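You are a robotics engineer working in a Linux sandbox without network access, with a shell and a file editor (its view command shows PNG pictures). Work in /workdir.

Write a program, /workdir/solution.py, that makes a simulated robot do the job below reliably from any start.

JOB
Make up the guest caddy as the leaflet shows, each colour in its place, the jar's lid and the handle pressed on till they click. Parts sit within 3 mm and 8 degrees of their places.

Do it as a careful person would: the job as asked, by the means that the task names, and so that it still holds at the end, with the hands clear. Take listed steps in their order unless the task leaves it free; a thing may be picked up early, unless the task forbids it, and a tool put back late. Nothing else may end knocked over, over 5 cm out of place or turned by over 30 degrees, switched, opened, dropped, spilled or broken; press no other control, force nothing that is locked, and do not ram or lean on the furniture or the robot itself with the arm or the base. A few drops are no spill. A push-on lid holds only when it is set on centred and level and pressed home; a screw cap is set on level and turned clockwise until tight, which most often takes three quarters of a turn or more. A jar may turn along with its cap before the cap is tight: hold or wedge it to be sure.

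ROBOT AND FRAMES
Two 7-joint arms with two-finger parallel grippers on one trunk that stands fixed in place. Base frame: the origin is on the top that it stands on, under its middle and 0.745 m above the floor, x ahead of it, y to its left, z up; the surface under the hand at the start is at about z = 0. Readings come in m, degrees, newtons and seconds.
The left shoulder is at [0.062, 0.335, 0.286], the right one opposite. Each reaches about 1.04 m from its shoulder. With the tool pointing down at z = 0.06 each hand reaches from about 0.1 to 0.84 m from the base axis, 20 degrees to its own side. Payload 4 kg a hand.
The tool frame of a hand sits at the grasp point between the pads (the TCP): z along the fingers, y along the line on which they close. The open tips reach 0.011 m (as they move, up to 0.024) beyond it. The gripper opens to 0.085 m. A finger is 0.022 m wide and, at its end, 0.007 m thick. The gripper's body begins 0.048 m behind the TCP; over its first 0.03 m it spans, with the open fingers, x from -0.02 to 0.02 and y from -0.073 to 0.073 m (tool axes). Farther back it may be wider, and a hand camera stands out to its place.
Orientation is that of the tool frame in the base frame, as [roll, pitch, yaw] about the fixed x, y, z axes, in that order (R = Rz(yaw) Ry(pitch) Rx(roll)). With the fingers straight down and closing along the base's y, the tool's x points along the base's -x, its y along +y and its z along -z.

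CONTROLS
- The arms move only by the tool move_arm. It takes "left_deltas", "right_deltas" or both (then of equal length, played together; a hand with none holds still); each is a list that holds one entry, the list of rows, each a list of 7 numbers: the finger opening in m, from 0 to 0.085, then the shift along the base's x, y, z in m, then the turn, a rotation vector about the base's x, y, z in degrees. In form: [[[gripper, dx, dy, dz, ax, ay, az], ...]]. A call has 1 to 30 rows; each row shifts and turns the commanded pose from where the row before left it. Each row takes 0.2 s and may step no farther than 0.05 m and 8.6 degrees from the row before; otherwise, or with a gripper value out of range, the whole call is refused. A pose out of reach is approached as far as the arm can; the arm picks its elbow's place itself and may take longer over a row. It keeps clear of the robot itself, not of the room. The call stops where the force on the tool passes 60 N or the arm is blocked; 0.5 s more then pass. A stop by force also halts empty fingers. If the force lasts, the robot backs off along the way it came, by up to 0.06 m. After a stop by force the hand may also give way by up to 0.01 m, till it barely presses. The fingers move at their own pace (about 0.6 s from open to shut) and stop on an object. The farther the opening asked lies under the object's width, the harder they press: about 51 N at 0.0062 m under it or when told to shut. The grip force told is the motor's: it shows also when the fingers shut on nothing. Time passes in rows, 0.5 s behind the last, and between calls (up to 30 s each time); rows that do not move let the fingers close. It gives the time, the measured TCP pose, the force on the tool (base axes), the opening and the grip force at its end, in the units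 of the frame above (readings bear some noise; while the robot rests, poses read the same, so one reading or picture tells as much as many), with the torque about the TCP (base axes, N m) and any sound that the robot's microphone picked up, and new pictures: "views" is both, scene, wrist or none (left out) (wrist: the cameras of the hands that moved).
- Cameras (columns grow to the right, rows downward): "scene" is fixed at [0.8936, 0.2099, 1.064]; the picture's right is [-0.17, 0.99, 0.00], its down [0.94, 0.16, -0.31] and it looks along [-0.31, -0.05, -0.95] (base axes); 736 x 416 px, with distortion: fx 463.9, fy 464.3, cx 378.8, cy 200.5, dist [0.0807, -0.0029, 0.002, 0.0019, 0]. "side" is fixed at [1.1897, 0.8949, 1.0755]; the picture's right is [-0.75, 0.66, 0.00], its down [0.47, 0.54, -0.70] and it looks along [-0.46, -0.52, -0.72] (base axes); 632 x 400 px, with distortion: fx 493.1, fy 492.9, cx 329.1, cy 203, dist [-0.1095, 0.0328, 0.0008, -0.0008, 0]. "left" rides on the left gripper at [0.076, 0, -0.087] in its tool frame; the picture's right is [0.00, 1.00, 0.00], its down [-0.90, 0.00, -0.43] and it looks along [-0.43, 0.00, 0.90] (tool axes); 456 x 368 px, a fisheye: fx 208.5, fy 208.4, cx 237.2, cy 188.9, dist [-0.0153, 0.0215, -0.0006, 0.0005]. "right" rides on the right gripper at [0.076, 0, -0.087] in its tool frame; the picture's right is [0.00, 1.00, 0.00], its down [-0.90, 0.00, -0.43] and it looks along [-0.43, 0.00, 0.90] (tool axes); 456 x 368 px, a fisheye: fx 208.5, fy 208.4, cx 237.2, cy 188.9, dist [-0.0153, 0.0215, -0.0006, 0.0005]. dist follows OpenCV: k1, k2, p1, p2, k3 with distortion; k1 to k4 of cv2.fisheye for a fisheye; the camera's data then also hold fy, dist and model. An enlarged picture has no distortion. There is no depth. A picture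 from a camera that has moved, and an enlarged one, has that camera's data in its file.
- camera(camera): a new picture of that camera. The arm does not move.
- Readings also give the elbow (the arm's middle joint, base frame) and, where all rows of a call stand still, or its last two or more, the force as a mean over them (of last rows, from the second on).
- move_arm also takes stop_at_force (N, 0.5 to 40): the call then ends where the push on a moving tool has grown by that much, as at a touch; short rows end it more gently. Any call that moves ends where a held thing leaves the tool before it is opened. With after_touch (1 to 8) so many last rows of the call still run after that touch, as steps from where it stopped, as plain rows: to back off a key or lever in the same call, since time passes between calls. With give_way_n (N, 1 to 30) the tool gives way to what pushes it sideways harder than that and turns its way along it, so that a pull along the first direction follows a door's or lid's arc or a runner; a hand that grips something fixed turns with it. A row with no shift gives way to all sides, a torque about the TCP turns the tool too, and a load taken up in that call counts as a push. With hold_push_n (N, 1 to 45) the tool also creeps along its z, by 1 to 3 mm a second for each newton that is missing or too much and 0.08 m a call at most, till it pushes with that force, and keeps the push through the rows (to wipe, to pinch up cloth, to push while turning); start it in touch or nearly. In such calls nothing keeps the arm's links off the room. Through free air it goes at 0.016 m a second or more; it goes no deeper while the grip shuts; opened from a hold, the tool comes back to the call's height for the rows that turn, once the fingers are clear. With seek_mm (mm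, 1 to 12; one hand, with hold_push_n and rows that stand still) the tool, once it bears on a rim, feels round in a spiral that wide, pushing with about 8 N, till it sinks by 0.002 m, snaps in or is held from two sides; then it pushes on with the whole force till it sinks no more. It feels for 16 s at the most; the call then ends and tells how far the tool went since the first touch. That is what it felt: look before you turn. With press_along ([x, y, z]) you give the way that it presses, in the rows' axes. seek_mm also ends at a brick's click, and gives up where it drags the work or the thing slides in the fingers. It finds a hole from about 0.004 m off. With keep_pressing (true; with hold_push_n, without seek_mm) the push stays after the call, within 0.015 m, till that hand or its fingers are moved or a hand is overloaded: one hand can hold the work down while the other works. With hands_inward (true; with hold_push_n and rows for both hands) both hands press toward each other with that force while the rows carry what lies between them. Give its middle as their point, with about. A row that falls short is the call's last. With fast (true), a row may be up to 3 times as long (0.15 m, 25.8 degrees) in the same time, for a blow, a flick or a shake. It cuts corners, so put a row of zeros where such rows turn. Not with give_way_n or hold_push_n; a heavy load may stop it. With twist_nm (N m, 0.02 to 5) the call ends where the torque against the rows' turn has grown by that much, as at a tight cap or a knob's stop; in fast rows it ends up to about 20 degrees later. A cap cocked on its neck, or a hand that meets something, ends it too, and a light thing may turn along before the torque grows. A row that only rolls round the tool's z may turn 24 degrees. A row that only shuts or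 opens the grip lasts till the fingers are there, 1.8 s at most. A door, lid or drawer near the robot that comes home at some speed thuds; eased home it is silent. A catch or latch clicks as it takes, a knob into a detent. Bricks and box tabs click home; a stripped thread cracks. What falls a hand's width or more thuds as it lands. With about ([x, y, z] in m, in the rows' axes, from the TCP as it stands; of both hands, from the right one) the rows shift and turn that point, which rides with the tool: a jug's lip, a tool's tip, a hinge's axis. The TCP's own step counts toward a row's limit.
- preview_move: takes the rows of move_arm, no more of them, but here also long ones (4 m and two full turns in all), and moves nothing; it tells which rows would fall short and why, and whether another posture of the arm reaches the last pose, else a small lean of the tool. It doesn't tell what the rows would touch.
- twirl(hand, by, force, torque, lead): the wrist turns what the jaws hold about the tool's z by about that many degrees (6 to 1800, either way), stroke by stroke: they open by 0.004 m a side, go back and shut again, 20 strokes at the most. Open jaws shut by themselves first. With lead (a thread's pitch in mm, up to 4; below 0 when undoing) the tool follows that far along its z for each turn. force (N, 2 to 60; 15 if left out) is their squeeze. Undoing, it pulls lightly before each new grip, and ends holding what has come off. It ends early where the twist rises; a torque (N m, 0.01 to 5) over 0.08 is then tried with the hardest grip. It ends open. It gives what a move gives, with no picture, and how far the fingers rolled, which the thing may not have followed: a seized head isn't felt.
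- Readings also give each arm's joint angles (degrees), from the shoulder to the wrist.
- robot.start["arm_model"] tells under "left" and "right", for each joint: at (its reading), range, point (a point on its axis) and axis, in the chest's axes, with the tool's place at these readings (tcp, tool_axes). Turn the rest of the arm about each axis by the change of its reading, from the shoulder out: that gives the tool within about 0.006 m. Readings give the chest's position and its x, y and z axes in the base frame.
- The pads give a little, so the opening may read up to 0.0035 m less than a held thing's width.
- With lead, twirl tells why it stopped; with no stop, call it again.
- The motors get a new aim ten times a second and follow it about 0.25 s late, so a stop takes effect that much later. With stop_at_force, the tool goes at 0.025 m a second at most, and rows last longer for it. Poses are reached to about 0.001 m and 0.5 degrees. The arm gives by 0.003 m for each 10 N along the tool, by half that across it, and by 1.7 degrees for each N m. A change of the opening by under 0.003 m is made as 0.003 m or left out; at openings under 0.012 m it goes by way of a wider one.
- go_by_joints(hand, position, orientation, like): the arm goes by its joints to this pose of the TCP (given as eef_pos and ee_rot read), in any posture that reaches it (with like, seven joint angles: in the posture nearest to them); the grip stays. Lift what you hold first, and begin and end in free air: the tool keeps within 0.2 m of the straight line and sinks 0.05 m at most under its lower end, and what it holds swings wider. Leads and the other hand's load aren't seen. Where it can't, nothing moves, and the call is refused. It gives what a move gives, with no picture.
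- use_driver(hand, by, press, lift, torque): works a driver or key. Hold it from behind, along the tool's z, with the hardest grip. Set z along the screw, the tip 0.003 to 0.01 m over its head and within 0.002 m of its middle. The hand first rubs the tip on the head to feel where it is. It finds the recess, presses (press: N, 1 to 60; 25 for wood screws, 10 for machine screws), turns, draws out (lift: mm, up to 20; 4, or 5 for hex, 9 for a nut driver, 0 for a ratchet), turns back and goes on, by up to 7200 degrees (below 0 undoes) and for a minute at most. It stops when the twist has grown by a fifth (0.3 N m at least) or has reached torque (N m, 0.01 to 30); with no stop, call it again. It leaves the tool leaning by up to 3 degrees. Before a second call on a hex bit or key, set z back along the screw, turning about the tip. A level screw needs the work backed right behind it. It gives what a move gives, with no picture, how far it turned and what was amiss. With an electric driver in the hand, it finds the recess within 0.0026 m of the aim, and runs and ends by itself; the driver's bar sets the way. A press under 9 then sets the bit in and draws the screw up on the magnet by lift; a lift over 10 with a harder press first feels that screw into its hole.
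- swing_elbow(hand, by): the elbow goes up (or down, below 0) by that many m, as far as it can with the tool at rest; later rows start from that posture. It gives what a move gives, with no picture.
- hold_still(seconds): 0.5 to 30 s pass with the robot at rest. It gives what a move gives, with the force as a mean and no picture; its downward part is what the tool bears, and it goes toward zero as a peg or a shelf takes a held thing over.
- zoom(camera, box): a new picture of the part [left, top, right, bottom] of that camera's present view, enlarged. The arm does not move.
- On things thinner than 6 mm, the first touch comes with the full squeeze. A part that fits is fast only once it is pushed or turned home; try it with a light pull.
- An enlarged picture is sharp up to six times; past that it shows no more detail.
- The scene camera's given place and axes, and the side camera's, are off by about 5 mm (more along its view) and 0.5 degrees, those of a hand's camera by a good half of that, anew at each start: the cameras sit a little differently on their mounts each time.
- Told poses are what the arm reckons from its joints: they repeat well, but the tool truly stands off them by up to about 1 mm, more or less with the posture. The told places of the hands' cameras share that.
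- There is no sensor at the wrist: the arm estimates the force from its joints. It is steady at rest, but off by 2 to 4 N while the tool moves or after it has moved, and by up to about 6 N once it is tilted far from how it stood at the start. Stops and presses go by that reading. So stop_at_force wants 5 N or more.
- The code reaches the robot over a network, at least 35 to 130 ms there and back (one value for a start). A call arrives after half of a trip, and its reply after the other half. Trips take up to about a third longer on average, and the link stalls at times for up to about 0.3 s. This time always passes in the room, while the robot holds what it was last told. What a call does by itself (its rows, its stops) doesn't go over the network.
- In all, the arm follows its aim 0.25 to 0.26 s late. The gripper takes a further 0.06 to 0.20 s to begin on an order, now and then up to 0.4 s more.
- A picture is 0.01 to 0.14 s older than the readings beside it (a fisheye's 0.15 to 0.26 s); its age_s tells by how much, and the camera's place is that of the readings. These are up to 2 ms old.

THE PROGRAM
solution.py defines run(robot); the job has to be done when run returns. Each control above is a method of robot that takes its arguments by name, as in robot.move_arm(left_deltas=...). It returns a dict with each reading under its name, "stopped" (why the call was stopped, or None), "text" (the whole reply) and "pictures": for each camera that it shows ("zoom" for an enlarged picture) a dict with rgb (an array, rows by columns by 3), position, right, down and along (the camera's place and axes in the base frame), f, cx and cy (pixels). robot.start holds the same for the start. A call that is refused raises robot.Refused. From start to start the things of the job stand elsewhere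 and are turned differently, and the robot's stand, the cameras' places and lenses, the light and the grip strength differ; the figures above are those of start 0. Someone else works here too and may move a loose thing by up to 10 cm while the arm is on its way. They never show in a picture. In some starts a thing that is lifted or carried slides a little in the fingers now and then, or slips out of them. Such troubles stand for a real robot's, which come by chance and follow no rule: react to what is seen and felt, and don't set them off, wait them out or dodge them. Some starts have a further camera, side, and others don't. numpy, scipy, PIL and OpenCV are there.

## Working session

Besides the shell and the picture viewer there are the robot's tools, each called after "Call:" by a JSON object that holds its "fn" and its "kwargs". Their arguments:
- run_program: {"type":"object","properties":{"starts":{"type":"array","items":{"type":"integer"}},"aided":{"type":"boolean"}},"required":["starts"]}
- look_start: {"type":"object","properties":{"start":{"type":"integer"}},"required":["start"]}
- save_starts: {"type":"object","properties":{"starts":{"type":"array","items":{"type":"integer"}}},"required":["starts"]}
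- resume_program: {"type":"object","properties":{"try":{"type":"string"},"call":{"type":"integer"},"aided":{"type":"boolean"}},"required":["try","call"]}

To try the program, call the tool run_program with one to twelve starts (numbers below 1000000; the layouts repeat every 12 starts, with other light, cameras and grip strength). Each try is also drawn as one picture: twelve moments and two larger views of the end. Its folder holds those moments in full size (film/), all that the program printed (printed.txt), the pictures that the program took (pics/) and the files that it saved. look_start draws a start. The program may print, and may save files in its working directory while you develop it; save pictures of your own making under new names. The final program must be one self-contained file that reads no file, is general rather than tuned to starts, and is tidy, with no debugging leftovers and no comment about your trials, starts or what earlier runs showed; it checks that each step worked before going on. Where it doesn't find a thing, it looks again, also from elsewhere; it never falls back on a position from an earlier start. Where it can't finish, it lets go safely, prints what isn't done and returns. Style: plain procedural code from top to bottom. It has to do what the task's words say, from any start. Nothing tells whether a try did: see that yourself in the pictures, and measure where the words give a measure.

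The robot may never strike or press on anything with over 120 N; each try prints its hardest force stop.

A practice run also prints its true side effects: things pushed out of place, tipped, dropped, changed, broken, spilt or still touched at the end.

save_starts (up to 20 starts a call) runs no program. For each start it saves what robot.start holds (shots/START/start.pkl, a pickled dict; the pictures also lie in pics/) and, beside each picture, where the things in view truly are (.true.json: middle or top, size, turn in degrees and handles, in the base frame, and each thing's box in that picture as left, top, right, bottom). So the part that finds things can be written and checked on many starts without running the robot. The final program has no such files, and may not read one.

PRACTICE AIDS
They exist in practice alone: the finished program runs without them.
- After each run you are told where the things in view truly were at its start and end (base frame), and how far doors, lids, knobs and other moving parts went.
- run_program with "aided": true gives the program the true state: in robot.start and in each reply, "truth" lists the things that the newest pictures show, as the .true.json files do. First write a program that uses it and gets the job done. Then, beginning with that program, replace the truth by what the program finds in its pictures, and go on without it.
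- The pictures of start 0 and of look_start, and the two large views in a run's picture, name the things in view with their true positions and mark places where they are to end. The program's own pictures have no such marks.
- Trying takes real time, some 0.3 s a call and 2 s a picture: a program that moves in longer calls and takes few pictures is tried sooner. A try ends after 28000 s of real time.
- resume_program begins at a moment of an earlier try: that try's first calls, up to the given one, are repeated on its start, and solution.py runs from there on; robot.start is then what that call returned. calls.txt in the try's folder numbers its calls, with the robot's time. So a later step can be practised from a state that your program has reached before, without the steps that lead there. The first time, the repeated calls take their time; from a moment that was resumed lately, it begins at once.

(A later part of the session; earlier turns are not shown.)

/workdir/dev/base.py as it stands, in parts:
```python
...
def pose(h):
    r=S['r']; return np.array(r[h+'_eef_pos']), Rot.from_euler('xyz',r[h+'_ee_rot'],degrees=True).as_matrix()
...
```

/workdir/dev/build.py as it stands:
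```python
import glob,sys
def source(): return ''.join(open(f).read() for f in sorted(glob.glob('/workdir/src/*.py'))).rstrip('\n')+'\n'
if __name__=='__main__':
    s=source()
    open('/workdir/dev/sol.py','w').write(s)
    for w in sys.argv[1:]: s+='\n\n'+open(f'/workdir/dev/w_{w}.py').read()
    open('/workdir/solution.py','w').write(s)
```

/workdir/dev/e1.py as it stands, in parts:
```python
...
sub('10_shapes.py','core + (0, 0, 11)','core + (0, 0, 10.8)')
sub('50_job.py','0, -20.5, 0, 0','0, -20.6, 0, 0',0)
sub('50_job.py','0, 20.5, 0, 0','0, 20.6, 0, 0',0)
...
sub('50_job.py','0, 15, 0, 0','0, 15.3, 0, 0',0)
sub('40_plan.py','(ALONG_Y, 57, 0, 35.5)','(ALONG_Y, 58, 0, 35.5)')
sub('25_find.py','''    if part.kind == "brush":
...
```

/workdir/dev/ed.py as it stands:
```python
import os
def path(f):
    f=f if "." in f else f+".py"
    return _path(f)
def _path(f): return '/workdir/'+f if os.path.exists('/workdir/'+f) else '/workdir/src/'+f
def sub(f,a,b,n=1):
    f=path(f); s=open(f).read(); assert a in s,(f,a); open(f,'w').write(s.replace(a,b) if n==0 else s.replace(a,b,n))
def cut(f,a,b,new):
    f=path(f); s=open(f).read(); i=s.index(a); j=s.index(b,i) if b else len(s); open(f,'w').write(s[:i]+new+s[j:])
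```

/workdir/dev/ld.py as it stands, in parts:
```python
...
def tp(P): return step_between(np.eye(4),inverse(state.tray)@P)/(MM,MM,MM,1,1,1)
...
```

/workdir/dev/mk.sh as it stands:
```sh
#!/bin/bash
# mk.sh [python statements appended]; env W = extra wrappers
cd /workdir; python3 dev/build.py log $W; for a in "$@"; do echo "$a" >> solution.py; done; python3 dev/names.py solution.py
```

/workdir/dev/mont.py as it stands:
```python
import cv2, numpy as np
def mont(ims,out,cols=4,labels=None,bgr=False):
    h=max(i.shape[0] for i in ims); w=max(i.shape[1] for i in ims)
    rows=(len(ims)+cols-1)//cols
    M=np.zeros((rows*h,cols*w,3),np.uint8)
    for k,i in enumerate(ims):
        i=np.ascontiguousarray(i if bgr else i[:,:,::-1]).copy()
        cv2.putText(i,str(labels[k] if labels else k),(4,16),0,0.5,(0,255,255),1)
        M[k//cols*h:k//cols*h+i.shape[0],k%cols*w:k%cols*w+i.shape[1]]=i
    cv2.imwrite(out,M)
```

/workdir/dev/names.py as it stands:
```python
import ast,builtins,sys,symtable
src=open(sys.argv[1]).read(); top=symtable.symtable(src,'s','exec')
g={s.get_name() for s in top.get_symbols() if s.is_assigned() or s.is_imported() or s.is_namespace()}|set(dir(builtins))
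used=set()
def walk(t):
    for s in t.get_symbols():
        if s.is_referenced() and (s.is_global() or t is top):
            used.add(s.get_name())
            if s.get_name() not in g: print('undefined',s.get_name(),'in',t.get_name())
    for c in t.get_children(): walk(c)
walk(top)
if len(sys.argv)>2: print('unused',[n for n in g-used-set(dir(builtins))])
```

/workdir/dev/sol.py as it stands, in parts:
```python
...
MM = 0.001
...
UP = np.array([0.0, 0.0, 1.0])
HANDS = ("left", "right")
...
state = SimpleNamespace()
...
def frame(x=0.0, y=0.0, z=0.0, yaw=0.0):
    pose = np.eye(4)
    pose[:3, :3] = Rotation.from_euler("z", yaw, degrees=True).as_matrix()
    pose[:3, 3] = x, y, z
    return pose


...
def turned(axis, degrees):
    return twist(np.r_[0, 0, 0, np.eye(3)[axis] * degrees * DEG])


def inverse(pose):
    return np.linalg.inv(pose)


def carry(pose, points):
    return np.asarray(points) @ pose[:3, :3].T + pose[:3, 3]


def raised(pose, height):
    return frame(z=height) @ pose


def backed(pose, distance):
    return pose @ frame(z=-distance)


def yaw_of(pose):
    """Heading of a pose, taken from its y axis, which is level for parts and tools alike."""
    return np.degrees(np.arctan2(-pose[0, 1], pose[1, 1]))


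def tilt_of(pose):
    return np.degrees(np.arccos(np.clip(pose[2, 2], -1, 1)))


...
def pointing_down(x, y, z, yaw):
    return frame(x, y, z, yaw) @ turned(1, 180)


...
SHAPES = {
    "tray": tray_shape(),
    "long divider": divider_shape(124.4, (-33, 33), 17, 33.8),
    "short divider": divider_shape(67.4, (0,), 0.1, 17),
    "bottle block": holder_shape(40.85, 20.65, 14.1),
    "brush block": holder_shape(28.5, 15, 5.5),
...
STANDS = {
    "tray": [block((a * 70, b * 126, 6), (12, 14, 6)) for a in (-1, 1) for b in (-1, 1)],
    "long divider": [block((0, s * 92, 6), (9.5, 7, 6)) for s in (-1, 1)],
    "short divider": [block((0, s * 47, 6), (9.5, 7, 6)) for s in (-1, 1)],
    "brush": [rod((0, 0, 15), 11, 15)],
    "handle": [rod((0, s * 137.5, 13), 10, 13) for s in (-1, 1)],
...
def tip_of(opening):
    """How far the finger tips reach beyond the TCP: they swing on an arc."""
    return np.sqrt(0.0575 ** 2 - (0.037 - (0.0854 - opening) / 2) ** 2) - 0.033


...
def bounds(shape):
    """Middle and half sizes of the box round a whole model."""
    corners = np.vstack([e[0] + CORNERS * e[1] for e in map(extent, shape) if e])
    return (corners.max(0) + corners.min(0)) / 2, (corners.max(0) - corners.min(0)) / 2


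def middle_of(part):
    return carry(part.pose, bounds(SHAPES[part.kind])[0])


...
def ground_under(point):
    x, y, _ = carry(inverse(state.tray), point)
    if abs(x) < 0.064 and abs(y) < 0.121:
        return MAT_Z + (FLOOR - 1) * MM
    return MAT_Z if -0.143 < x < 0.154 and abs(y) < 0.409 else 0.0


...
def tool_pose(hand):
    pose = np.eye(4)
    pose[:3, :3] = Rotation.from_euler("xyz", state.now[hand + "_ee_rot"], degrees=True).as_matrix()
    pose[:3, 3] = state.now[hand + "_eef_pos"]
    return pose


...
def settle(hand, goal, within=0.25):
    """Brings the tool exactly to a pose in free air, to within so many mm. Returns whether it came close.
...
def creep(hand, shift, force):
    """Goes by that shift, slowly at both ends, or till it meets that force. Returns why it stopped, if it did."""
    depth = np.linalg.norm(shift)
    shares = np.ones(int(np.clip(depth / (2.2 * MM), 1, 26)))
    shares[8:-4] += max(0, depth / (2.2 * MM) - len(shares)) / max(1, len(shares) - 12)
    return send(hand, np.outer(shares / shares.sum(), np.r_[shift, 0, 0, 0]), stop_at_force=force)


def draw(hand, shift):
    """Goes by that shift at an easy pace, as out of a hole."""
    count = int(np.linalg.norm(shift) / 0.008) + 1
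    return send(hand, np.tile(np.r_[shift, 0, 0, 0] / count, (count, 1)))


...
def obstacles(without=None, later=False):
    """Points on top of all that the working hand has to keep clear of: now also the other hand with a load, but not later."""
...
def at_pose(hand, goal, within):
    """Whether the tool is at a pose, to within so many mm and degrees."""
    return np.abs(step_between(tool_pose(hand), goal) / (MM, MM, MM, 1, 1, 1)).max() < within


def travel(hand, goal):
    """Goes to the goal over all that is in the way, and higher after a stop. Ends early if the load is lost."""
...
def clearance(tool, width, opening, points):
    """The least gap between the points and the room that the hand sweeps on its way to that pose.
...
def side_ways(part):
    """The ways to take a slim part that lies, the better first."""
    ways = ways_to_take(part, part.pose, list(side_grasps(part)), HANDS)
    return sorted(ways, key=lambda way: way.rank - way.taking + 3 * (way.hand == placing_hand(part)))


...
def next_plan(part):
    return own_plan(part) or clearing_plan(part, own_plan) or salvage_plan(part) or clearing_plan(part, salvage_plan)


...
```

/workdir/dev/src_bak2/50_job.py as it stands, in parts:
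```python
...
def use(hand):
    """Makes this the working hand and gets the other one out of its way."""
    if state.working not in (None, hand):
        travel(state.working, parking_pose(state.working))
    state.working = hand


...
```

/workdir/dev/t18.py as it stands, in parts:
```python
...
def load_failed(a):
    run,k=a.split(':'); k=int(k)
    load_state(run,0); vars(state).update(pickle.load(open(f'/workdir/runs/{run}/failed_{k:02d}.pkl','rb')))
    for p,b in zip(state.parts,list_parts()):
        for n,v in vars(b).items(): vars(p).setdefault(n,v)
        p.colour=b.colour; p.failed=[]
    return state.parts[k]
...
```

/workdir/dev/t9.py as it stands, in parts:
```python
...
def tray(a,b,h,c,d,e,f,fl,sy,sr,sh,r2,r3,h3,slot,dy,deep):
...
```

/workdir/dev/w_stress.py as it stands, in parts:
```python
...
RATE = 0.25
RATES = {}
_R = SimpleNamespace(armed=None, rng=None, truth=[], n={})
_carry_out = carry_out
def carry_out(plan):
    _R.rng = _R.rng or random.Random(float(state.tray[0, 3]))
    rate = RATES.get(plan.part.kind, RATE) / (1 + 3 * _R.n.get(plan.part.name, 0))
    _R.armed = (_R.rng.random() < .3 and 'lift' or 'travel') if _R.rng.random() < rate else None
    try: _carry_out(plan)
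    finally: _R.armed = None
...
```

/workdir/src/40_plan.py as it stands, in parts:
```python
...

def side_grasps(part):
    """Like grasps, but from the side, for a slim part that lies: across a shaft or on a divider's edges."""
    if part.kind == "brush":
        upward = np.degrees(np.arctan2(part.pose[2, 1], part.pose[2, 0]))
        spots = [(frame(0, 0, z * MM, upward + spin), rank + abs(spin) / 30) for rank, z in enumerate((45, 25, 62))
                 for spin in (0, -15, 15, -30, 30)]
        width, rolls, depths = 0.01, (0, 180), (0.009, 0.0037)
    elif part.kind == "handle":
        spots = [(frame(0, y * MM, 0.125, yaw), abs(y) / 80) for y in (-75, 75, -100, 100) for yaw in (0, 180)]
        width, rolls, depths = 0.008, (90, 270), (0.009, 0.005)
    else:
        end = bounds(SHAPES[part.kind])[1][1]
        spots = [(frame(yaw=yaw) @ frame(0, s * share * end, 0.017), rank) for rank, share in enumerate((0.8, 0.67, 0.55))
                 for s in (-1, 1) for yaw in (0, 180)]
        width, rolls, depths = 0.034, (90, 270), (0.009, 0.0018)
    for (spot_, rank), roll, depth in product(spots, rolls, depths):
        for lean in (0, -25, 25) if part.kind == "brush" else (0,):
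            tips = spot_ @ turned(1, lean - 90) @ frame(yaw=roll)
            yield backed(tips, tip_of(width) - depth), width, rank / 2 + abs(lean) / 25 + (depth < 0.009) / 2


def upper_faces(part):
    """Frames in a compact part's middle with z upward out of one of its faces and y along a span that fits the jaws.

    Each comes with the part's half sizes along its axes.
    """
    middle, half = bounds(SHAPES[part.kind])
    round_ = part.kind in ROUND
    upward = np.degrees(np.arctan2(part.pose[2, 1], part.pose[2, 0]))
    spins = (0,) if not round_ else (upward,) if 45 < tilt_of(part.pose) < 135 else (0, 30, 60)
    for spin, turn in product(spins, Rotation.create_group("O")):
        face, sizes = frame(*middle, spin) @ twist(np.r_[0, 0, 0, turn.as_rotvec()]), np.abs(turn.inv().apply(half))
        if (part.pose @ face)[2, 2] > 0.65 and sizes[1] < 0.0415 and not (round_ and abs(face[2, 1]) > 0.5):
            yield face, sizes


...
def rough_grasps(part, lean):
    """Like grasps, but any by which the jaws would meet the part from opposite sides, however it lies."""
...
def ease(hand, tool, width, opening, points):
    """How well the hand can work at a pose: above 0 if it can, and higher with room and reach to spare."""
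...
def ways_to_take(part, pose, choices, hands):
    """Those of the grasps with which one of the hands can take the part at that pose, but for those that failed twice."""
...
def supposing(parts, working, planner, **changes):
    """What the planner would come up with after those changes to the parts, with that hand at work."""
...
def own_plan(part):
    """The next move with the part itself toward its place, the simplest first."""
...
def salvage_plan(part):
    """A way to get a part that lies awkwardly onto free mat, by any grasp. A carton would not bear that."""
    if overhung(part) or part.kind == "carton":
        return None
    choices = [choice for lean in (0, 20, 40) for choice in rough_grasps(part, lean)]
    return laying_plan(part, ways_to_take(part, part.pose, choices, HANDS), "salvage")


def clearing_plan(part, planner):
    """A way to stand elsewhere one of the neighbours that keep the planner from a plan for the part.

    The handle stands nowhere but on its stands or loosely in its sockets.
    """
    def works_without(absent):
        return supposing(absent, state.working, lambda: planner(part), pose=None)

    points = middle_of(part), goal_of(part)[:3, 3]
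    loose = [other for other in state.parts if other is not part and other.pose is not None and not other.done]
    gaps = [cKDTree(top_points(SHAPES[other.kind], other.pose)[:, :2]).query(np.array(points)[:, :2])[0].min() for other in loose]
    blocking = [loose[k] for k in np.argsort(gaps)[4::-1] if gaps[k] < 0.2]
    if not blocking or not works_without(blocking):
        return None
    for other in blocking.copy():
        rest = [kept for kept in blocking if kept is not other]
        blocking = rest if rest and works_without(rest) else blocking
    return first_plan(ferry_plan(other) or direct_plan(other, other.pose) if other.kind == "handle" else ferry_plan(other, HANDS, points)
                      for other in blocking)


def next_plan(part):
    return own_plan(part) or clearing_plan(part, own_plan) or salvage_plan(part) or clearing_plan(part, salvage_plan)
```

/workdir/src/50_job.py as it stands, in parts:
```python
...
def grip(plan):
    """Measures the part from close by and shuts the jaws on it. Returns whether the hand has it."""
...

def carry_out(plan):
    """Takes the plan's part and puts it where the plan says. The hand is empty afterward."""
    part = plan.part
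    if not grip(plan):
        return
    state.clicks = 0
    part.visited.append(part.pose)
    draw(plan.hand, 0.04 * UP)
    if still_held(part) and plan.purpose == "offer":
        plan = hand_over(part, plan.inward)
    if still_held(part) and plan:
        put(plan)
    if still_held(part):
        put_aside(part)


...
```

View /workdir/dev/a.png

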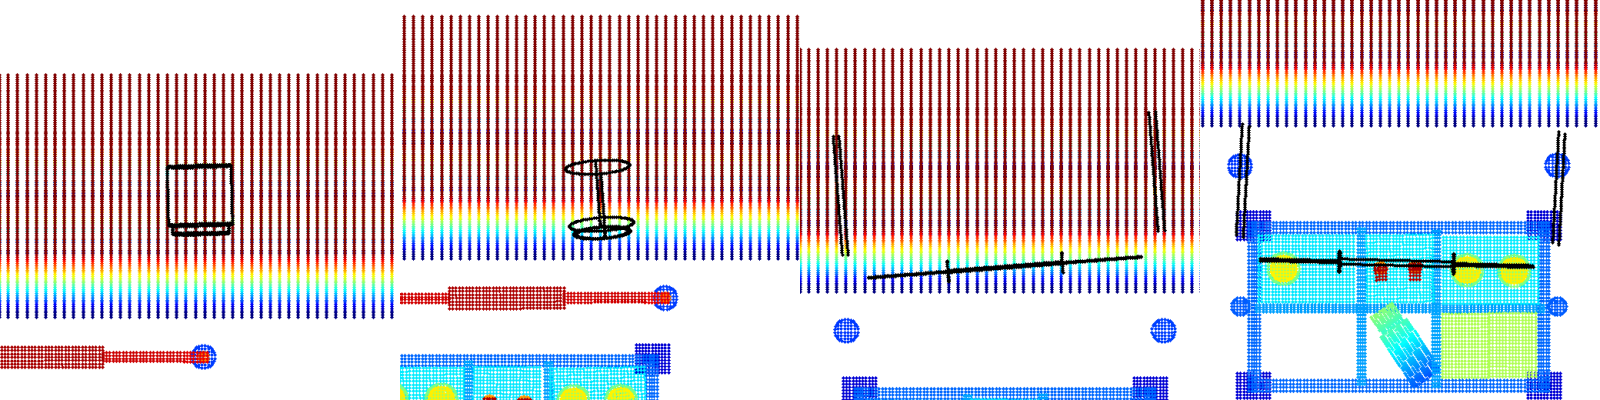

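```bash
cd /workdir/dev; grep -n "def pointing_down" -A4 ../src/*.py | cut -d- -f3-; grep -n "^TRIES" ../src/*.py; grep -n "note('plan'" ../src/50_job.py; python3 - <<'EOF'
from ed import *
sub('40_plan.py','''def clearing_plan(part, planner):''','''def nudging_plan(part):
    """A way to push a slim part that lies in a narrow place along its length, with shut fingers, to where it can be taken."""
    half = bounds(SHAPES[part.kind])[1]
    if part.kind not in STANDS or part.kind == "handle" or tilt_of(part.pose) < 45 or abs(part.pose[2, half.argmax()]) > 0.2:
        return None
    points = obstacles(part)
    for length, side in product((0.05, 0.08), (1, -1)):
        axis = side * part.pose[:3, half.argmax()]
        back, front = middle_of(part) + np.outer((-1, 1), half.max() * axis)
        lane = frame(*front, np.degrees(np.arctan2(axis[1], axis[0])))
        x, y, z = carry(inverse(lane), points).T
        goal = frame(*length * lane[:3, 0]) @ part.pose
        if np.any((x > 0) & (x < length) & (np.abs(y) < max(np.median(half) - 7 * MM, 7 * MM)) & (z > -3 * MM)):
            continue
        height, push = max(back[2] - 4 * MM, ground_under(back) + MM) + tip_of(0), (length + 0.006) * lane[:3, 0]
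        for hand, yaw in product(HANDS, range(0, 360, 90)):
            tool = pointing_down(*(back - 0.017 * lane[:3, 0])[:2], height, yaw_of(lane) + yaw)
            if all(ease(hand, frame(*share * push) @ tool, 0, 0, points) > 0 for share in np.linspace(0, 1, 5)):
                if supposing([part], hand, lambda: own_plan(part), pose=goal):
                    return SimpleNamespace(part=part, hand=hand, tool=tool, push=push, goal=goal, purpose="nudge")
                break
    return None


def clearing_plan(part, planner):''')
sub('40_plan.py','''    return own_plan(part) or clearing_plan(part, own_plan) or salvage_plan(part) or clearing_plan(part, salvage_plan)''',
'''    return (own_plan(part) or clearing_plan(part, own_plan) or salvage_plan(part) or clearing_plan(part, salvage_plan)
            or nudging_plan(part) or clearing_plan(part, nudging_plan))''')
sub('50_job.py','''def carry_out(plan):
    """Takes the plan's part and puts it where the plan says. The hand is empty afterward."""
    part = plan.part
    if not grip(plan):
''','''def nudge(plan):
    """Sets the shut fingers down behind the plan's part and pushes it along."""
    hand = plan.hand
    use(hand)
    state.opening[hand] = 0
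    travel(hand, raised(plan.tool, 0.05))
    settle(hand, raised(plan.tool, 0.04), 0.6)
    creep(hand, plan.tool[:3, 3] - tool_pose(hand)[:3, 3], 6)
    if at_pose(hand, plan.tool, 2.5):
        creep(hand, plan.push, 8)
        draw(hand, -0.06 * plan.push)
        plan.part.pose = plan.goal
    draw(hand, 0.07 * UP)
    plan.part.sure = False


def carry_out(plan):
    """Takes the plan's part and puts it where the plan says. The hand is empty afterward."""
    part = plan.part
    if plan.purpose == "nudge":
        return nudge(plan)
    if not grip(plan):
''')
EOF
grep -n "note('plan'" -B1 ../src/50_job.py; sed -n '/^def look_round/,/^def find_again/p' ../src/45_look.py | grep -v "note(\|dump("
```

```text
../src/10_shapes.py:88:def pointing_down(x, y, z, yaw):
    return frame(x, y, z, yaw) @ turned(1, 180)


# ---------------------------------------------------------------- models, in mm
../src/50_job.py:13:TRIES = 24
266:            note('plan', plan.part.name, plan.purpose, plan.hand, plan.width, plan.opening, plan.merit)
283-                raise Stuck(f"there is no way to take the {part.name}")
284:            note('plan', plan.part.name, plan.purpose, plan.hand, plan.width, plan.opening, plan.merit)
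def look_round(part, point):
    """Searches for the part near a point: from above, and unless it plainly stands there, from three sides.

    Returns a mark and the likeliest pose.
    """
    use(nearer_hand(point))
    hand, middle = state.working, carry(inverse(state.tray), point)[:2]
    turn = np.clip(wrist_turn(hand, tool_pose(hand)), -320, -40)
    view = view_from_above(point, 0.13, turn, 0.045)
    guesses = [pose for pose in (part.stand, goal_of(part)) if pose is not None]
    best = best_of(examine(part, pose, hand, (4, 4, 4, 3, 3, 20 if part.kind == "brush" else 4))
                   for pose in guesses if np.linalg.norm(pose[:2, 3] - point[:2]) < 0.05)
    if best[0] < SURE:
        best = best_of([best, search(part, [view], middle - 0.13, middle + 0.13)])
    if best[0] > SURE and tilt_of(best[1]) < 10:
        return best
    shape, findings = SHAPES[part.kind], []
    centre = frame(*bounds(shape)[0])
    point = point if best[0] < SEEN or np.linalg.norm((best[1] @ centre)[:2, 3] - point[:2]) < 0.04 else ((best[1] @ centre)[:3, 3] + point) / 2
    turns = sorted((-60, -180, -300), reverse=turn > -180)
    views = [view_from_above(point, 0.06 + bounds(shape)[1].max(), turn, -0.015) for turn in turns]
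    for rough in mould(part, views, point) + ([best[1]] if best[0] > 0.4 else []):
        mark, pose = judge(part, rough, views, (7, 7, 9, 12, 12, 12))
        flips = [pose @ centre @ turned(axis, 180) @ inverse(centre) for axis in range(3) if mark > 0.45]
        findings += [judge(part, flip, views, (3, 3, 3, 4, 4, 4)) for flip in [pose] + flips]
    return best_of((mark + rightness(part, pose, views), pose) for mark, pose in findings)


def find_again(part):
```

```bash
cd /workdir/dev; python3 - <<'EOF'
from ed import *
sub('50_job.py',"plan.hand, plan.width, plan.opening, plan.merit)","plan.hand, *map(vars(plan).get, ('width', 'opening', 'merit')))")
sub('dev/w_stress.py',"    try: _carry_out(plan)","    if FORCE.get(plan.part.name) and plan.purpose == 'place': _R.armed = FORCE[plan.part.name].pop(0)\n    try: _carry_out(plan)")
sub('dev/w_stress.py',"RATES = {}","RATES = {}\nFORCE = {}")
EOF
cd ..; dev/mk.sh; cd dev; cat > t33.py <<'EOF'
from t18 import *
for a in sys.argv[1:]:
    part=load_failed(a); t=time.time(); pl=next_plan(part)
    print(a,round(time.time()-t),pl and (pl.part.name,pl.purpose,pl.hand,tp(pl.goal),pl.purpose=='nudge' and tp(pl.tool)))
EOF
python3 t33.py 041_start1034:0 041_start1038:0 041_start1036:1
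```

```text
041_start1034:0 3 None
041_start1038:0 2 None
041_start1036:1 1 None
```

```bash
cd /workdir/dev; cat > t34.py <<'EOF'
from t18 import *
for a in sys.argv[1:]:
    part=load_failed(a); half=bounds(SHAPES[part.kind])[1]; points=obstacles(part); print(a)
    for length, side in product((0.05, 0.08), (1, -1)):
        axis = side * part.pose[:3, half.argmax()]
        back, front = middle_of(part) + np.outer((-1, 1), half.max() * axis)
        lane = frame(*front, np.degrees(np.arctan2(axis[1], axis[0])))
        x, y, z = carry(inverse(lane), points).T
        goal = frame(*length * lane[:3, 0]) @ part.pose
        b=(x > 0) & (x < length) & (np.abs(y) < max(np.median(half) - 7 * MM, 7 * MM)) & (z > -3 * MM)
        height, push = max(back[2] - 4 * MM, ground_under(back) + MM) + tip_of(0), (length + 0.006) * lane[:3, 0]
        E=[[round(float(clearance(frame(*share * push) @ pointing_down(*(back - 0.017 * lane[:3, 0])[:2], height, yaw_of(lane) + yaw),0,0,points)/MM),1) for share in np.linspace(0,1,3)] for yaw in (0,90)]
        pl=supposing([part], 'left', lambda: own_plan(part), pose=goal)
        print(length,side,b.sum(),E,pl and pl.purpose, len(supposing([part], 'left', lambda: side_ways(part), pose=goal)))
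EOF
python3 t34.py 041_start1034:0 041_start1038:0 041_start1036:1
```

```text
041_start1034:0
0.05 1 0 [[3.8, 3.7, 3.7], [0.8, 0.8, 6.7]] None 0
0.05 -1 0 [[3.1, 3.2, 3.2], [0.1, 0.2, 6.2]] None 0
0.08 1 0 [[3.8, 3.7, 3.6], [0.8, 4.6, 6.6]] None 0
0.08 -1 0 [[3.1, 3.2, 3.3], [0.1, 6.2, 6.3]] None 0
041_start1038:0
0.05 1 0 [[6.7, 6.7, 6.7], [3.7, 3.7, 6.0]] None 0
0.05 -1 0 [[6.7, 6.7, 6.7], [3.7, 3.7, 6.3]] None 0
0.08 1 0 [[6.7, 6.7, 6.7], [3.7, 6.0, 9.7]] None 0
0.08 -1 30 [[6.7, 6.7, 6.7], [3.7, 4.8, 9.7]] None 0
041_start1036:1
0.05 1 24 [[4.0, 4.0, 4.0], [-10.2, -10.2, -10.2]] None 0
0.05 -1 0 [[-5.0, 4.0, 4.0], [-5.2, 4.0, 0.8]] None 0
0.08 1 87 [[4.0, 4.0, 4.0], [-10.2, -10.2, -10.3]] None 0
0.08 -1 0 [[-5.0, 4.0, 4.0], [-5.2, 4.0, 0.7]] None 0
```

```bash
cd /workdir/dev; python3 - <<'EOF'
from ed import *
sub('40_plan.py',"if supposing([part], hand, lambda: own_plan(part), pose=goal):","if supposing([part], hand, lambda: own_plan(part) or salvage_plan(part), pose=goal):")
EOF
cd ..; dev/mk.sh; cd dev; python3 t33.py 041_start1034:0 041_start1038:0 041_start1036:1; cat > t35.py <<'EOF'
from t18 import *
for a in sys.argv[1:]:
    part=load_failed(a); print(a)
    for dy in (-.1,-.08,-.05,.05,.08,.1):
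        goal=state.tray@frame(0,dy)@inverse(state.tray)@part.pose
        def f():
            ch=[c for lean in (0,20,40) for c in rough_grasps(part,lean)]; W=ways_to_take(part,part.pose,ch,HANDS); pl=salvage_plan(part)
            return len(ch),len(W),len(side_ways(part)),pl and (pl.hand,pl.width,tp(pl.goal))
        print(dy,supposing([part],'left',f,pose=goal))
EOF
python3 t35.py 041_start1034:0 041_start1038:0
```

```text
041_start1034:0 15 None
041_start1038:0 22 ('soap dish', 'rest', 'left', array([-10. , 200. ,  -0.3,   0. ,   0. ,  90. ]), False)
041_start1036:1 1 None
041_start1034:0
-0.1 (22, 0, 0, None)
-0.08 (22, 7, 0, None)
-0.05 (22, 0, 0, None)
0.05 (22, 0, 0, None)
0.08 (22, 20, 0, None)
0.1 (22, 8, 0, None)
041_start1038:0
-0.1 (28, 1, 0, ('left', np.float64(0.024992174430338965), array([  -6.01,  280.84,   90.27, -122.06,   49.26,  -88.04])))
-0.08 (28, 18, 0, None)
-0.05 (28, 2, 0, None)
0.05 (28, 0, 0, None)
0.08 (28, 0, 0, None)
0.1 (28, 0, 0, None)
```

```bash
cd /workdir/dev; python3 - <<'EOF'
from ed import *
cut('40_plan.py','def side_grasps(part):','def upper_faces','''def side_grasps(part):
    """Like grasps, but from the side, for a slim part that lies: across a shaft or on a divider's edges."""
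    if part.kind == "brush":
        upward = np.degrees(np.arctan2(part.pose[2, 1], part.pose[2, 0]))
        spots = [(frame(0, 0, z * MM, upward + spin), rank + abs(spin) / 30) for rank, z in enumerate((45, 25, 62))
                 for spin in (0, -15, 15, -30, 30)]
        width, rolls, depths, leans = 0.01, (0, 180), (0.009, 0.0037), (0, -25, 25)
    elif part.kind == "handle":
        spots = [(frame(0, y * MM, 0.125, yaw), abs(y) / 80) for y in (-75, 75, -100, 100) for yaw in (0, 180)]
        width, rolls, depths, leans = 0.008, (90, 270), (0.009, 0.005), (0,)
    else:
        end, middle = bounds(SHAPES[part.kind])[1][1], middle_of(part)
        spots = [(frame(yaw=yaw) @ frame(0, s * share * end, 0.017), rank) for rank, share in enumerate((0.8, 0.67, 0.55))
                 for s in (-1, 1) for yaw in (0, 180)]
        slope = np.clip(90 - tilt_of(part.pose), -22, 22)
        depths = 0.009, np.clip(middle[2] - ground_under(middle) - 1.3 * MM, MM, 0.008)
        width, rolls, leans = 0.034, (90, 270), (0, slope, -slope)
    for (spot_, rank), roll, depth, lean in product(spots, rolls, depths, leans):
        tips = spot_ @ turned(1, lean - 90) @ frame(yaw=roll)
        yield backed(tips, tip_of(width) - depth), width, rank / 2 + abs(lean) / 25 + (depth < 0.009) / 2


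''')
sub('40_plan.py',"lambda: own_plan(part) or salvage_plan(part), pose=goal):","lambda: own_plan(part), pose=goal):")
EOF
cd ..; dev/mk.sh; cd dev; python3 t33.py 041_start1034:0 041_start1038:0 041_start1036:1 029_start1017:1;  python3 t35.py 041_start1034:0
```

```text
041_start1034:0 3 ('long divider', 'nudge', 'left', array([109.42,  78.61,   2.38,   0.14, -71.68,   0.1 ]), array([  93.86, -142.83,   27.83, -127.44,  127.11,    0.  ]))
041_start1038:0 3 ('long divider', 'nudge', 'left', array([ 80.09, -81.26,  10.98, 140.64,   0.23, 112.05]), array([ 96.65, 140.12,  26.89, 127.28, 127.28,  -0.  ]))
041_start1036:1 2 None
029_start1017:1 2 ('left short divider', 'salvage', 'left', array([  -4.54, -294.78,   39.03,   40.35,  107.35,    1.07]), False)
041_start1034:0
-0.1 (22, 0, 6, None)
-0.08 (22, 7, 6, None)
-0.05 (22, 0, 0, None)
0.05 (22, 0, 0, None)
0.08 (22, 20, 4, None)
0.1 (22, 8, 4, None)
```

```bash
cd /workdir; W=stress dev/mk.sh "RATE=0; FORCE={'long divider':['lift'],'left short divider':['travel']}; STOP=2"
```

```text
(no output)
```

Call:
{"fn": "run_program", "kwargs": {"starts": [1034,1038,1040,1041,1043,1049], "aided": true}}

```text
start 1034: the program ran to its end; ended at 667 s after 370 calls; force stops 0; side effects: none; picture: runs/042_start1034/film.png
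truly, at the start (base frame, m): long divider middle [0.55, -0.041, 0.029], turned 45.0 degrees; short divider middle [0.325, -0.177, 0.029], turned 45.0 degrees; short divider middle [0.686, 0.184, 0.029], turned 45.0 degrees; bottle block middle [0.242, -0.023, 0.034], turned 45.0 degrees; bottle block middle [0.572, 0.325, 0.034], turned 59.0 degrees; toothbrush block middle [0.171, -0.093, 0.034], turned 45.0 degrees; soap dish middle [0.295, -0.09, 0.034], turned 45.0 degrees; lavender soap middle [0.356, -0.235, 0.023], turned 93.0 degrees; travel shampoo bottle middle [0.316, -0.298, 0.054], turned 28.0 degrees; travel conditioner bottle middle [0.771, 0.259, 0.054], turned -121.0 degrees; travel body wash bottle middle [0.188, -0.163, 0.054], turned 76.0 degrees; travel lotion bottle middle [0.267, -0.177, 0.054], turned -179.0 degrees; travel toothbrush middle [0.624, 0.372, 0.076], turned 45.0 degrees; travel toothbrush middle [0.693, 0.371, 0.076], turned 45.0 degrees; bath cap carton middle [0.784, 0.175, 0.047], turned -132.0 degrees; nail kit carton middle [0.585, 0.201, 0.047], turned 45.0 degrees
truly, at the end (base frame, m): long divider middle [0.463, 0.046, 0.035], turned 45.0 degrees; short divider middle [0.44, 0.023, 0.035], turned -45.0 degrees; short divider middle [0.686, 0.184, 0.029], turned 45.0 degrees; bottle block middle [0.242, -0.023, 0.034], turned 45.0 degrees; bottle block middle [0.572, 0.325, 0.034], turned 59.0 degrees; toothbrush block middle [0.171, -0.093, 0.034], turned 45.0 degrees; soap dish middle [0.295, -0.09, 0.034], turned 45.0 degrees; lavender soap middle [0.356, -0.235, 0.023], turned 93.0 degrees; travel shampoo bottle middle [0.316, -0.298, 0.054], turned 28.0 degrees; travel conditioner bottle middle [0.771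, 0.259, 0.054], turned -121.0 degrees; travel body wash bottle middle [0.188, -0.163, 0.054], turned 76.0 degrees; travel lotion bottle middle [0.267, -0.178, 0.054], turned -179.0 degrees; travel toothbrush middle [0.624, 0.372, 0.076], turned 45.0 degrees; travel toothbrush middle [0.693, 0.37, 0.076], turned 45.0 degrees; bath cap carton middle [0.784, 0.175, 0.047], turned -132.0 degrees; nail kit carton middle [0.585, 0.201, 0.047], turned 45.0 degrees
Stopped: stop
Not done: right short divider, left bottle block, right bottle block, toothbrush block, soap dish, green bottle, yellow bottle, blue bottle, pink bottle, teal toothbrush, red toothbrush, jar, soap, jar's lid, orange carton, white carton, handle

start 1038: the program ran to its end; ended at 398 s after 234 calls; force stops 0; side effects: none; picture: runs/042_start1038/film.png
truly, at the start (base frame, m): long divider middle [0.55, -0.041, 0.029], turned 45.0 degrees; short divider middle [0.325, -0.177, 0.029], turned 45.0 degrees; short divider middle [0.686, 0.184, 0.029], turned 45.0 degrees; bottle block middle [0.242, -0.023, 0.034], turned 45.0 degrees; bottle block middle [0.532, 0.267, 0.034], turned 45.0 degrees; toothbrush block middle [0.171, -0.093, 0.034], turned 45.0 degrees; soap dish middle [0.295, -0.09, 0.034], turned 45.0 degrees; lavender soap middle [0.378, -0.209, 0.023], turned 45.0 degrees; travel shampoo bottle middle [0.161, -0.168, 0.054], turned 1.0 degrees; travel conditioner bottle middle [0.73, 0.327, 0.054], turned -147.0 degrees; travel body wash bottle middle [0.318, -0.236, 0.054], turned 119.0 degrees; travel lotion bottle middle [0.231, -0.127, 0.054], turned 11.0 degrees; travel toothbrush middle [0.624, 0.372, 0.076], turned 45.0 degrees; travel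 toothbrush middle [0.693, 0.371, 0.076], turned 45.0 degrees; bath cap carton middle [0.593, 0.329, 0.047], turned 45.0 degrees; nail kit carton middle [0.694, 0.12, 0.047], turned -46.0 degrees
truly, at the end (base frame, m): long divider middle [0.463, 0.046, 0.035], turned 45.0 degrees; short divider middle [0.441, 0.022, 0.035], turned -45.0 degrees; short divider middle [0.686, 0.184, 0.029], turned 45.0 degrees; bottle block middle [0.242, -0.023, 0.034], turned 45.0 degrees; bottle block middle [0.532, 0.267, 0.034], turned 45.0 degrees; toothbrush block middle [0.171, -0.093, 0.034], turned 45.0 degrees; soap dish middle [0.295, -0.09, 0.034], turned 45.0 degrees; lavender soap middle [0.378, -0.209, 0.023], turned 45.0 degrees; travel shampoo bottle middle [0.161, -0.168, 0.054], turned 1.0 degrees; travel conditioner bottle middle [0.73, 0.327, 0.054], turned -147.0 degrees; travel body wash bottle middle [0.318, -0.236, 0.054], turned 119.0 degrees; travel lotion bottle middle [0.231, -0.127, 0.054], turned 11.0 degrees; travel toothbrush middle [0.624, 0.372, 0.076], turned 45.0 degrees; travel toothbrush middle [0.693, 0.371, 0.076], turned 45.0 degrees; bath cap carton middle [0.593, 0.329, 0.047], turned 45.0 degrees; nail kit carton middle [0.694, 0.12, 0.047], turned -46.0 degrees
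Stopped: stop
Not done: right short divider, left bottle block, right bottle block, toothbrush block, soap dish, green bottle, yellow bottle, blue bottle, pink bottle, teal toothbrush, red toothbrush, jar, soap, jar's lid, orange carton, white carton, handle

start 1040: the program ran to its end; ended at 250 s after 116 calls; force stops 0; side effects: none; picture: runs/042_start1040/film.png
truly, at the start (base frame, m): long divider middle [0.668, 0.21, 0.029], turned 90.0 degrees; short divider middle [0.605, -0.045, 0.029], turned 90.0 degrees; short divider middle [0.605, 0.465, 0.029], turned 90.0 degrees; bottle block middle [0.437, 0.005, 0.034], turned 90.0 degrees; bottle block middle [0.437, 0.415, 0.034], turned 90.0 degrees; toothbrush block middle [0.457, -0.091, 0.034], turned -88.0 degrees; soap dish middle [0.522, -0.005, 0.034], turned 90.0 degrees; lavender soap middle [0.528, -0.18, 0.023], turned 149.0 degrees; travel shampoo bottle middle [0.687, -0.146, 0.054], turned -48.0 degrees; travel conditioner bottle middle [0.566, 0.595, 0.054], turned -85.0 degrees; travel body wash bottle middle [0.408, -0.153, 0.054], turned 125.0 degrees; travel lotion bottle middle [0.652, -0.095, 0.054], turned 178.0 degrees; travel toothbrush middle [0.428, 0.554, 0.076], turned 90.0 degrees; travel toothbrush middle [0.478, 0.602, 0.076], turned 90.0 degrees; bath cap carton middle [0.437, 0.502, 0.047], turned 90.0 degrees; nail kit carton middle [0.56, 0.429, 0.047], turned -179.0 degrees
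truly, at the end (base frame, m): long divider middle [0.651, 0.21, 0.023], turned 90.0 degrees; short divider middle [0.605, -0.045, 0.029], turned 90.0 degrees; short divider middle [0.605, 0.465, 0.029], turned 90.0 degrees; bottle block middle [0.437, 0.005, 0.034], turned 90.0 degrees; bottle block middle [0.437, 0.415, 0.034], turned 90.0 degrees; toothbrush block middle [0.457, -0.091, 0.034], turned -88.0 degrees; soap dish middle [0.522, -0.005, 0.034], turned 90.0 degrees; lavender soap middle [0.528, -0.18, 0.023], turned 149.0 degrees; travel shampoo bottle middle [0.687, -0.146, 0.054], turned -48.0 degrees; travel conditioner bottle middle [0.566, 0.595, 0.054], turned -85.0 degrees; travel body wash bottle middle [0.408, -0.153, 0.054], turned 125.0 degrees; travel lotion bottle middle [0.652, -0.095, 0.054], turned 178.0 degrees; travel toothbrush middle [0.428, 0.554, 0.076], turned 90.0 degrees; travel toothbrush middle [0.478, 0.602, 0.076], turned 90.0 degrees; bath cap carton middle [0.437, 0.502, 0.047], turned 90.0 degrees; nail kit carton middle [0.56, 0.429, 0.047], turned -179.0 degrees
FAILED there is no way to take the long divider
Stopped: there is no way to take the long divider
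Not done: long divider, left short divider, right short divider, left bottle block, right bottle block, toothbrush block, soap dish, green bottle, yellow bottle, blue bottle, pink bottle, teal toothbrush, red toothbrush, jar, soap, jar's lid, orange carton, white carton, handle

start 1041: the program ran to its end; ended at 244 s after 123 calls; force stops 0; side effects: none; picture: runs/042_start1041/film.png
truly, at the start (base frame, m): long divider middle [0.668, 0.21, 0.029], turned 90.0 degrees; short divider middle [0.605, -0.045, 0.029], turned 90.0 degrees; short divider middle [0.605, 0.465, 0.029], turned 90.0 degrees; bottle block middle [0.437, 0.005, 0.034], turned 90.0 degrees; bottle block middle [0.437, 0.415, 0.034], turned 90.0 degrees; toothbrush block middle [0.46, -0.09, 0.034], turned -1.0 degrees; soap dish middle [0.522, -0.005, 0.034], turned 90.0 degrees; lavender soap middle [0.67, -0.085, 0.023], turned -88.0 degrees; travel shampoo bottle middle [0.513, -0.171, 0.054], turned 9.0 degrees; travel conditioner bottle middle [0.619, 0.601, 0.054], turned -84.0 degrees; travel body wash bottle middle [0.362, -0.166, 0.014], turned -88.0 degrees; travel lotion bottle middle [0.613, -0.147, 0.054], turned -30.0 degrees; travel toothbrush middle [0.428, 0.554, 0.076], turned 90.0 degrees; travel toothbrush middle [0.478, 0.602, 0.076], turned 90.0 degrees; bath cap carton middle [0.65, 0.538, 0.047], turned 171.0 degrees; nail kit carton middle [0.665, 0.388, 0.047], turned 92.0 degrees
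truly, at the end (base frame, m): long divider middle [0.652, 0.21, 0.023], turned 90.0 degrees; short divider middle [0.605, -0.045, 0.029], turned 90.0 degrees; short divider middle [0.605, 0.465, 0.029], turned 90.0 degrees; bottle block middle [0.437, 0.005, 0.034], turned 90.0 degrees; bottle block middle [0.437, 0.415, 0.034], turned 90.0 degrees; toothbrush block middle [0.46, -0.09, 0.034], turned -1.0 degrees; soap dish middle [0.522, -0.005, 0.034], turned 90.0 degrees; lavender soap middle [0.67, -0.085, 0.023], turned -88.0 degrees; travel shampoo bottle middle [0.513, -0.171, 0.054], turned 9.0 degrees; travel conditioner bottle middle [0.619, 0.601, 0.054], turned -84.0 degrees; travel body wash bottle middle [0.362, -0.166, 0.014], turned -88.0 degrees; travel lotion bottle middle [0.613, -0.147, 0.054], turned -30.0 degrees; travel toothbrush middle [0.428, 0.554, 0.076], turned 90.0 degrees; travel toothbrush middle [0.478, 0.602, 0.076], turned 90.0 degrees; bath cap carton middle [0.65, 0.538, 0.047], turned 171.0 degrees; nail kit carton middle [0.665, 0.388, 0.047], turned 92.0 degrees
FAILED there is no way to take the long divider
Stopped: there is no way to take the long divider
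Not done: long divider, left short divider, right short divider, left bottle block, right bottle block, toothbrush block, soap dish, green bottle, yellow bottle, blue bottle, pink bottle, teal toothbrush, red toothbrush, jar, soap, jar's lid, orange carton, white carton, handle

start 1043: the program ran to its end; ended at 637 s after 360 calls; force stops 0; side effects: none; picture: runs/042_start1043/film.png
truly, at the start (base frame, m): long divider middle [0.668, 0.21, 0.029], turned 90.0 degrees; short divider middle [0.605, -0.045, 0.029], turned 90.0 degrees; short divider middle [0.605, 0.465, 0.029], turned 90.0 degrees; bottle block middle [0.437, 0.005, 0.034], turned 90.0 degrees; bottle block middle [0.437, 0.415, 0.034], turned 90.0 degrees; toothbrush block middle [0.468, -0.095, 0.034], turned -133.0 degrees; soap dish middle [0.545, -0.011, 0.034], turned -4.0 degrees; lavender soap middle [0.657, -0.084, 0.023], turned 140.0 degrees; travel shampoo bottle middle [0.604, -0.174, 0.054], turned -52.0 degrees; travel conditioner bottle middle [0.557, 0.554, 0.054], turned -123.0 degrees; travel body wash bottle middle [0.416, -0.168, 0.054], turned 64.0 degrees; travel lotion bottle middle [0.511, -0.177, 0.054], turned -43.0 degrees; travel toothbrush middle [0.428, 0.554, 0.076], turned 90.0 degrees; travel toothbrush middle [0.478, 0.602, 0.076], turned 90.0 degrees; bath cap carton middle [0.437, 0.502, 0.047], turned 90.0 degrees; nail kit carton middle [0.522, 0.406, 0.047], turned 90.0 degrees
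truly, at the end (base frame, m): long divider middle [0.545, 0.21, 0.035], turned 90.0 degrees; short divider middle [0.545, 0.177, 0.035], turned 180.0 degrees; short divider middle [0.605, 0.465, 0.029], turned 90.0 degrees; bottle block middle [0.437, 0.005, 0.034], turned 90.0 degrees; bottle block middle [0.437, 0.415, 0.034], turned 90.0 degrees; toothbrush block middle [0.468, -0.095, 0.034], turned -133.0 degrees; soap dish middle [0.545, -0.011, 0.034], turned -4.0 degrees; lavender soap middle [0.657, -0.084, 0.023], turned 140.0 degrees; travel shampoo bottle middle [0.604, -0.174, 0.054], turned -52.0 degrees; travel conditioner bottle middle [0.557, 0.554, 0.054], turned -123.0 degrees; travel body wash bottle middle [0.416, -0.168, 0.054], turned 64.0 degrees; travel lotion bottle middle [0.511, -0.177, 0.054], turned -43.0 degrees; travel toothbrush middle [0.428, 0.554, 0.076], turned 90.0 degrees; travel toothbrush middle [0.478, 0.602, 0.076], turned 90.0 degrees; bath cap carton middle [0.437, 0.502, 0.047], turned 90.0 degrees; nail kit carton middle [0.522, 0.406, 0.047], turned 90.0 degrees
Stopped: stop
Not done: right short divider, left bottle block, right bottle block, toothbrush block, soap dish, green bottle, yellow bottle, blue bottle, pink bottle, teal toothbrush, red toothbrush, jar, soap, jar's lid, orange carton, white carton, handle

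start 1049: the program ran to its end; ended at 367 s after 191 calls; force stops 0; side effects: none; picture: runs/042_start1049/film.png
truly, at the start (base frame, m): long divider middle [0.585, -0.076, 0.029], turned 45.0 degrees; short divider middle [0.361, -0.212, 0.029], turned 45.0 degrees; short divider middle [0.721, 0.148, 0.029], turned 45.0 degrees; bottle block middle [0.277, -0.058, 0.034], turned 45.0 degrees; bottle block middle [0.567, 0.232, 0.034], turned 45.0 degrees; toothbrush block middle [0.206, -0.129, 0.034], turned 45.0 degrees; soap dish middle [0.33, -0.125, 0.034], turned 45.0 degrees; lavender soap middle [0.4, -0.29, 0.023], turned -113.0 degrees; travel shampoo bottle middle [0.272, -0.254, 0.054], turned -49.0 degrees; travel conditioner bottle middle [0.702, 0.289, 0.054], turned 145.0 degrees; travel body wash bottle middle [0.195, -0.201, 0.054], turned -110.0 degrees; travel lotion bottle middle [0.329, -0.322, 0.054], turned 169.0 degrees; travel toothbrush middle [0.659, 0.337, 0.076], turned 45.0 degrees; travel toothbrush middle [0.728, 0.335, 0.076], turned 45.0 degrees; bath cap carton middle [0.629, 0.293, 0.047], turned 45.0 degrees; nail kit carton middle [0.621, 0.165, 0.047], turned 45.0 degrees
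truly, at the end (base frame, m): long divider middle [0.498, 0.011, 0.035], turned 45.0 degrees; short divider middle [0.373, -0.157, 0.015], turned 42.0 degrees; short divider middle [0.721, 0.149, 0.029], turned 45.0 degrees; bottle block middle [0.277, -0.058, 0.034], turned 45.0 degrees; bottle block middle [0.567, 0.232, 0.034], turned 45.0 degrees; toothbrush block middle [0.206, -0.129, 0.034], turned 45.0 degrees; soap dish middle [0.33, -0.125, 0.034], turned 45.0 degrees; lavender soap middle [0.4, -0.29, 0.023], turned -113.0 degrees; travel shampoo bottle middle [0.272, -0.254, 0.054], turned -49.0 degrees; travel conditioner bottle middle [0.702, 0.289, 0.054], turned 145.0 degrees; travel body wash bottle middle [0.195, -0.201, 0.054], turned -110.0 degrees; travel lotion bottle middle [0.329, -0.322, 0.054], turned 169.0 degrees; travel toothbrush middle [0.659, 0.337, 0.076], turned 45.0 degrees; travel toothbrush middle [0.728, 0.335, 0.076], turned 45.0 degrees; bath cap carton middle [0.629, 0.293, 0.047], turned 45.0 degrees; nail kit carton middle [0.621, 0.165, 0.047], turned 45.0 degrees
FAILED there is no way to take the left short divider
Stopped: there is no way to take the left short divider
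Not done: left short divider, right short divider, left bottle block, right bottle block, toothbrush block, soap dish, green bottle, yellow bottle, blue bottle, pink bottle, teal toothbrush, red toothbrush, jar, soap, jar's lid, orange carton, white carton, handle
```

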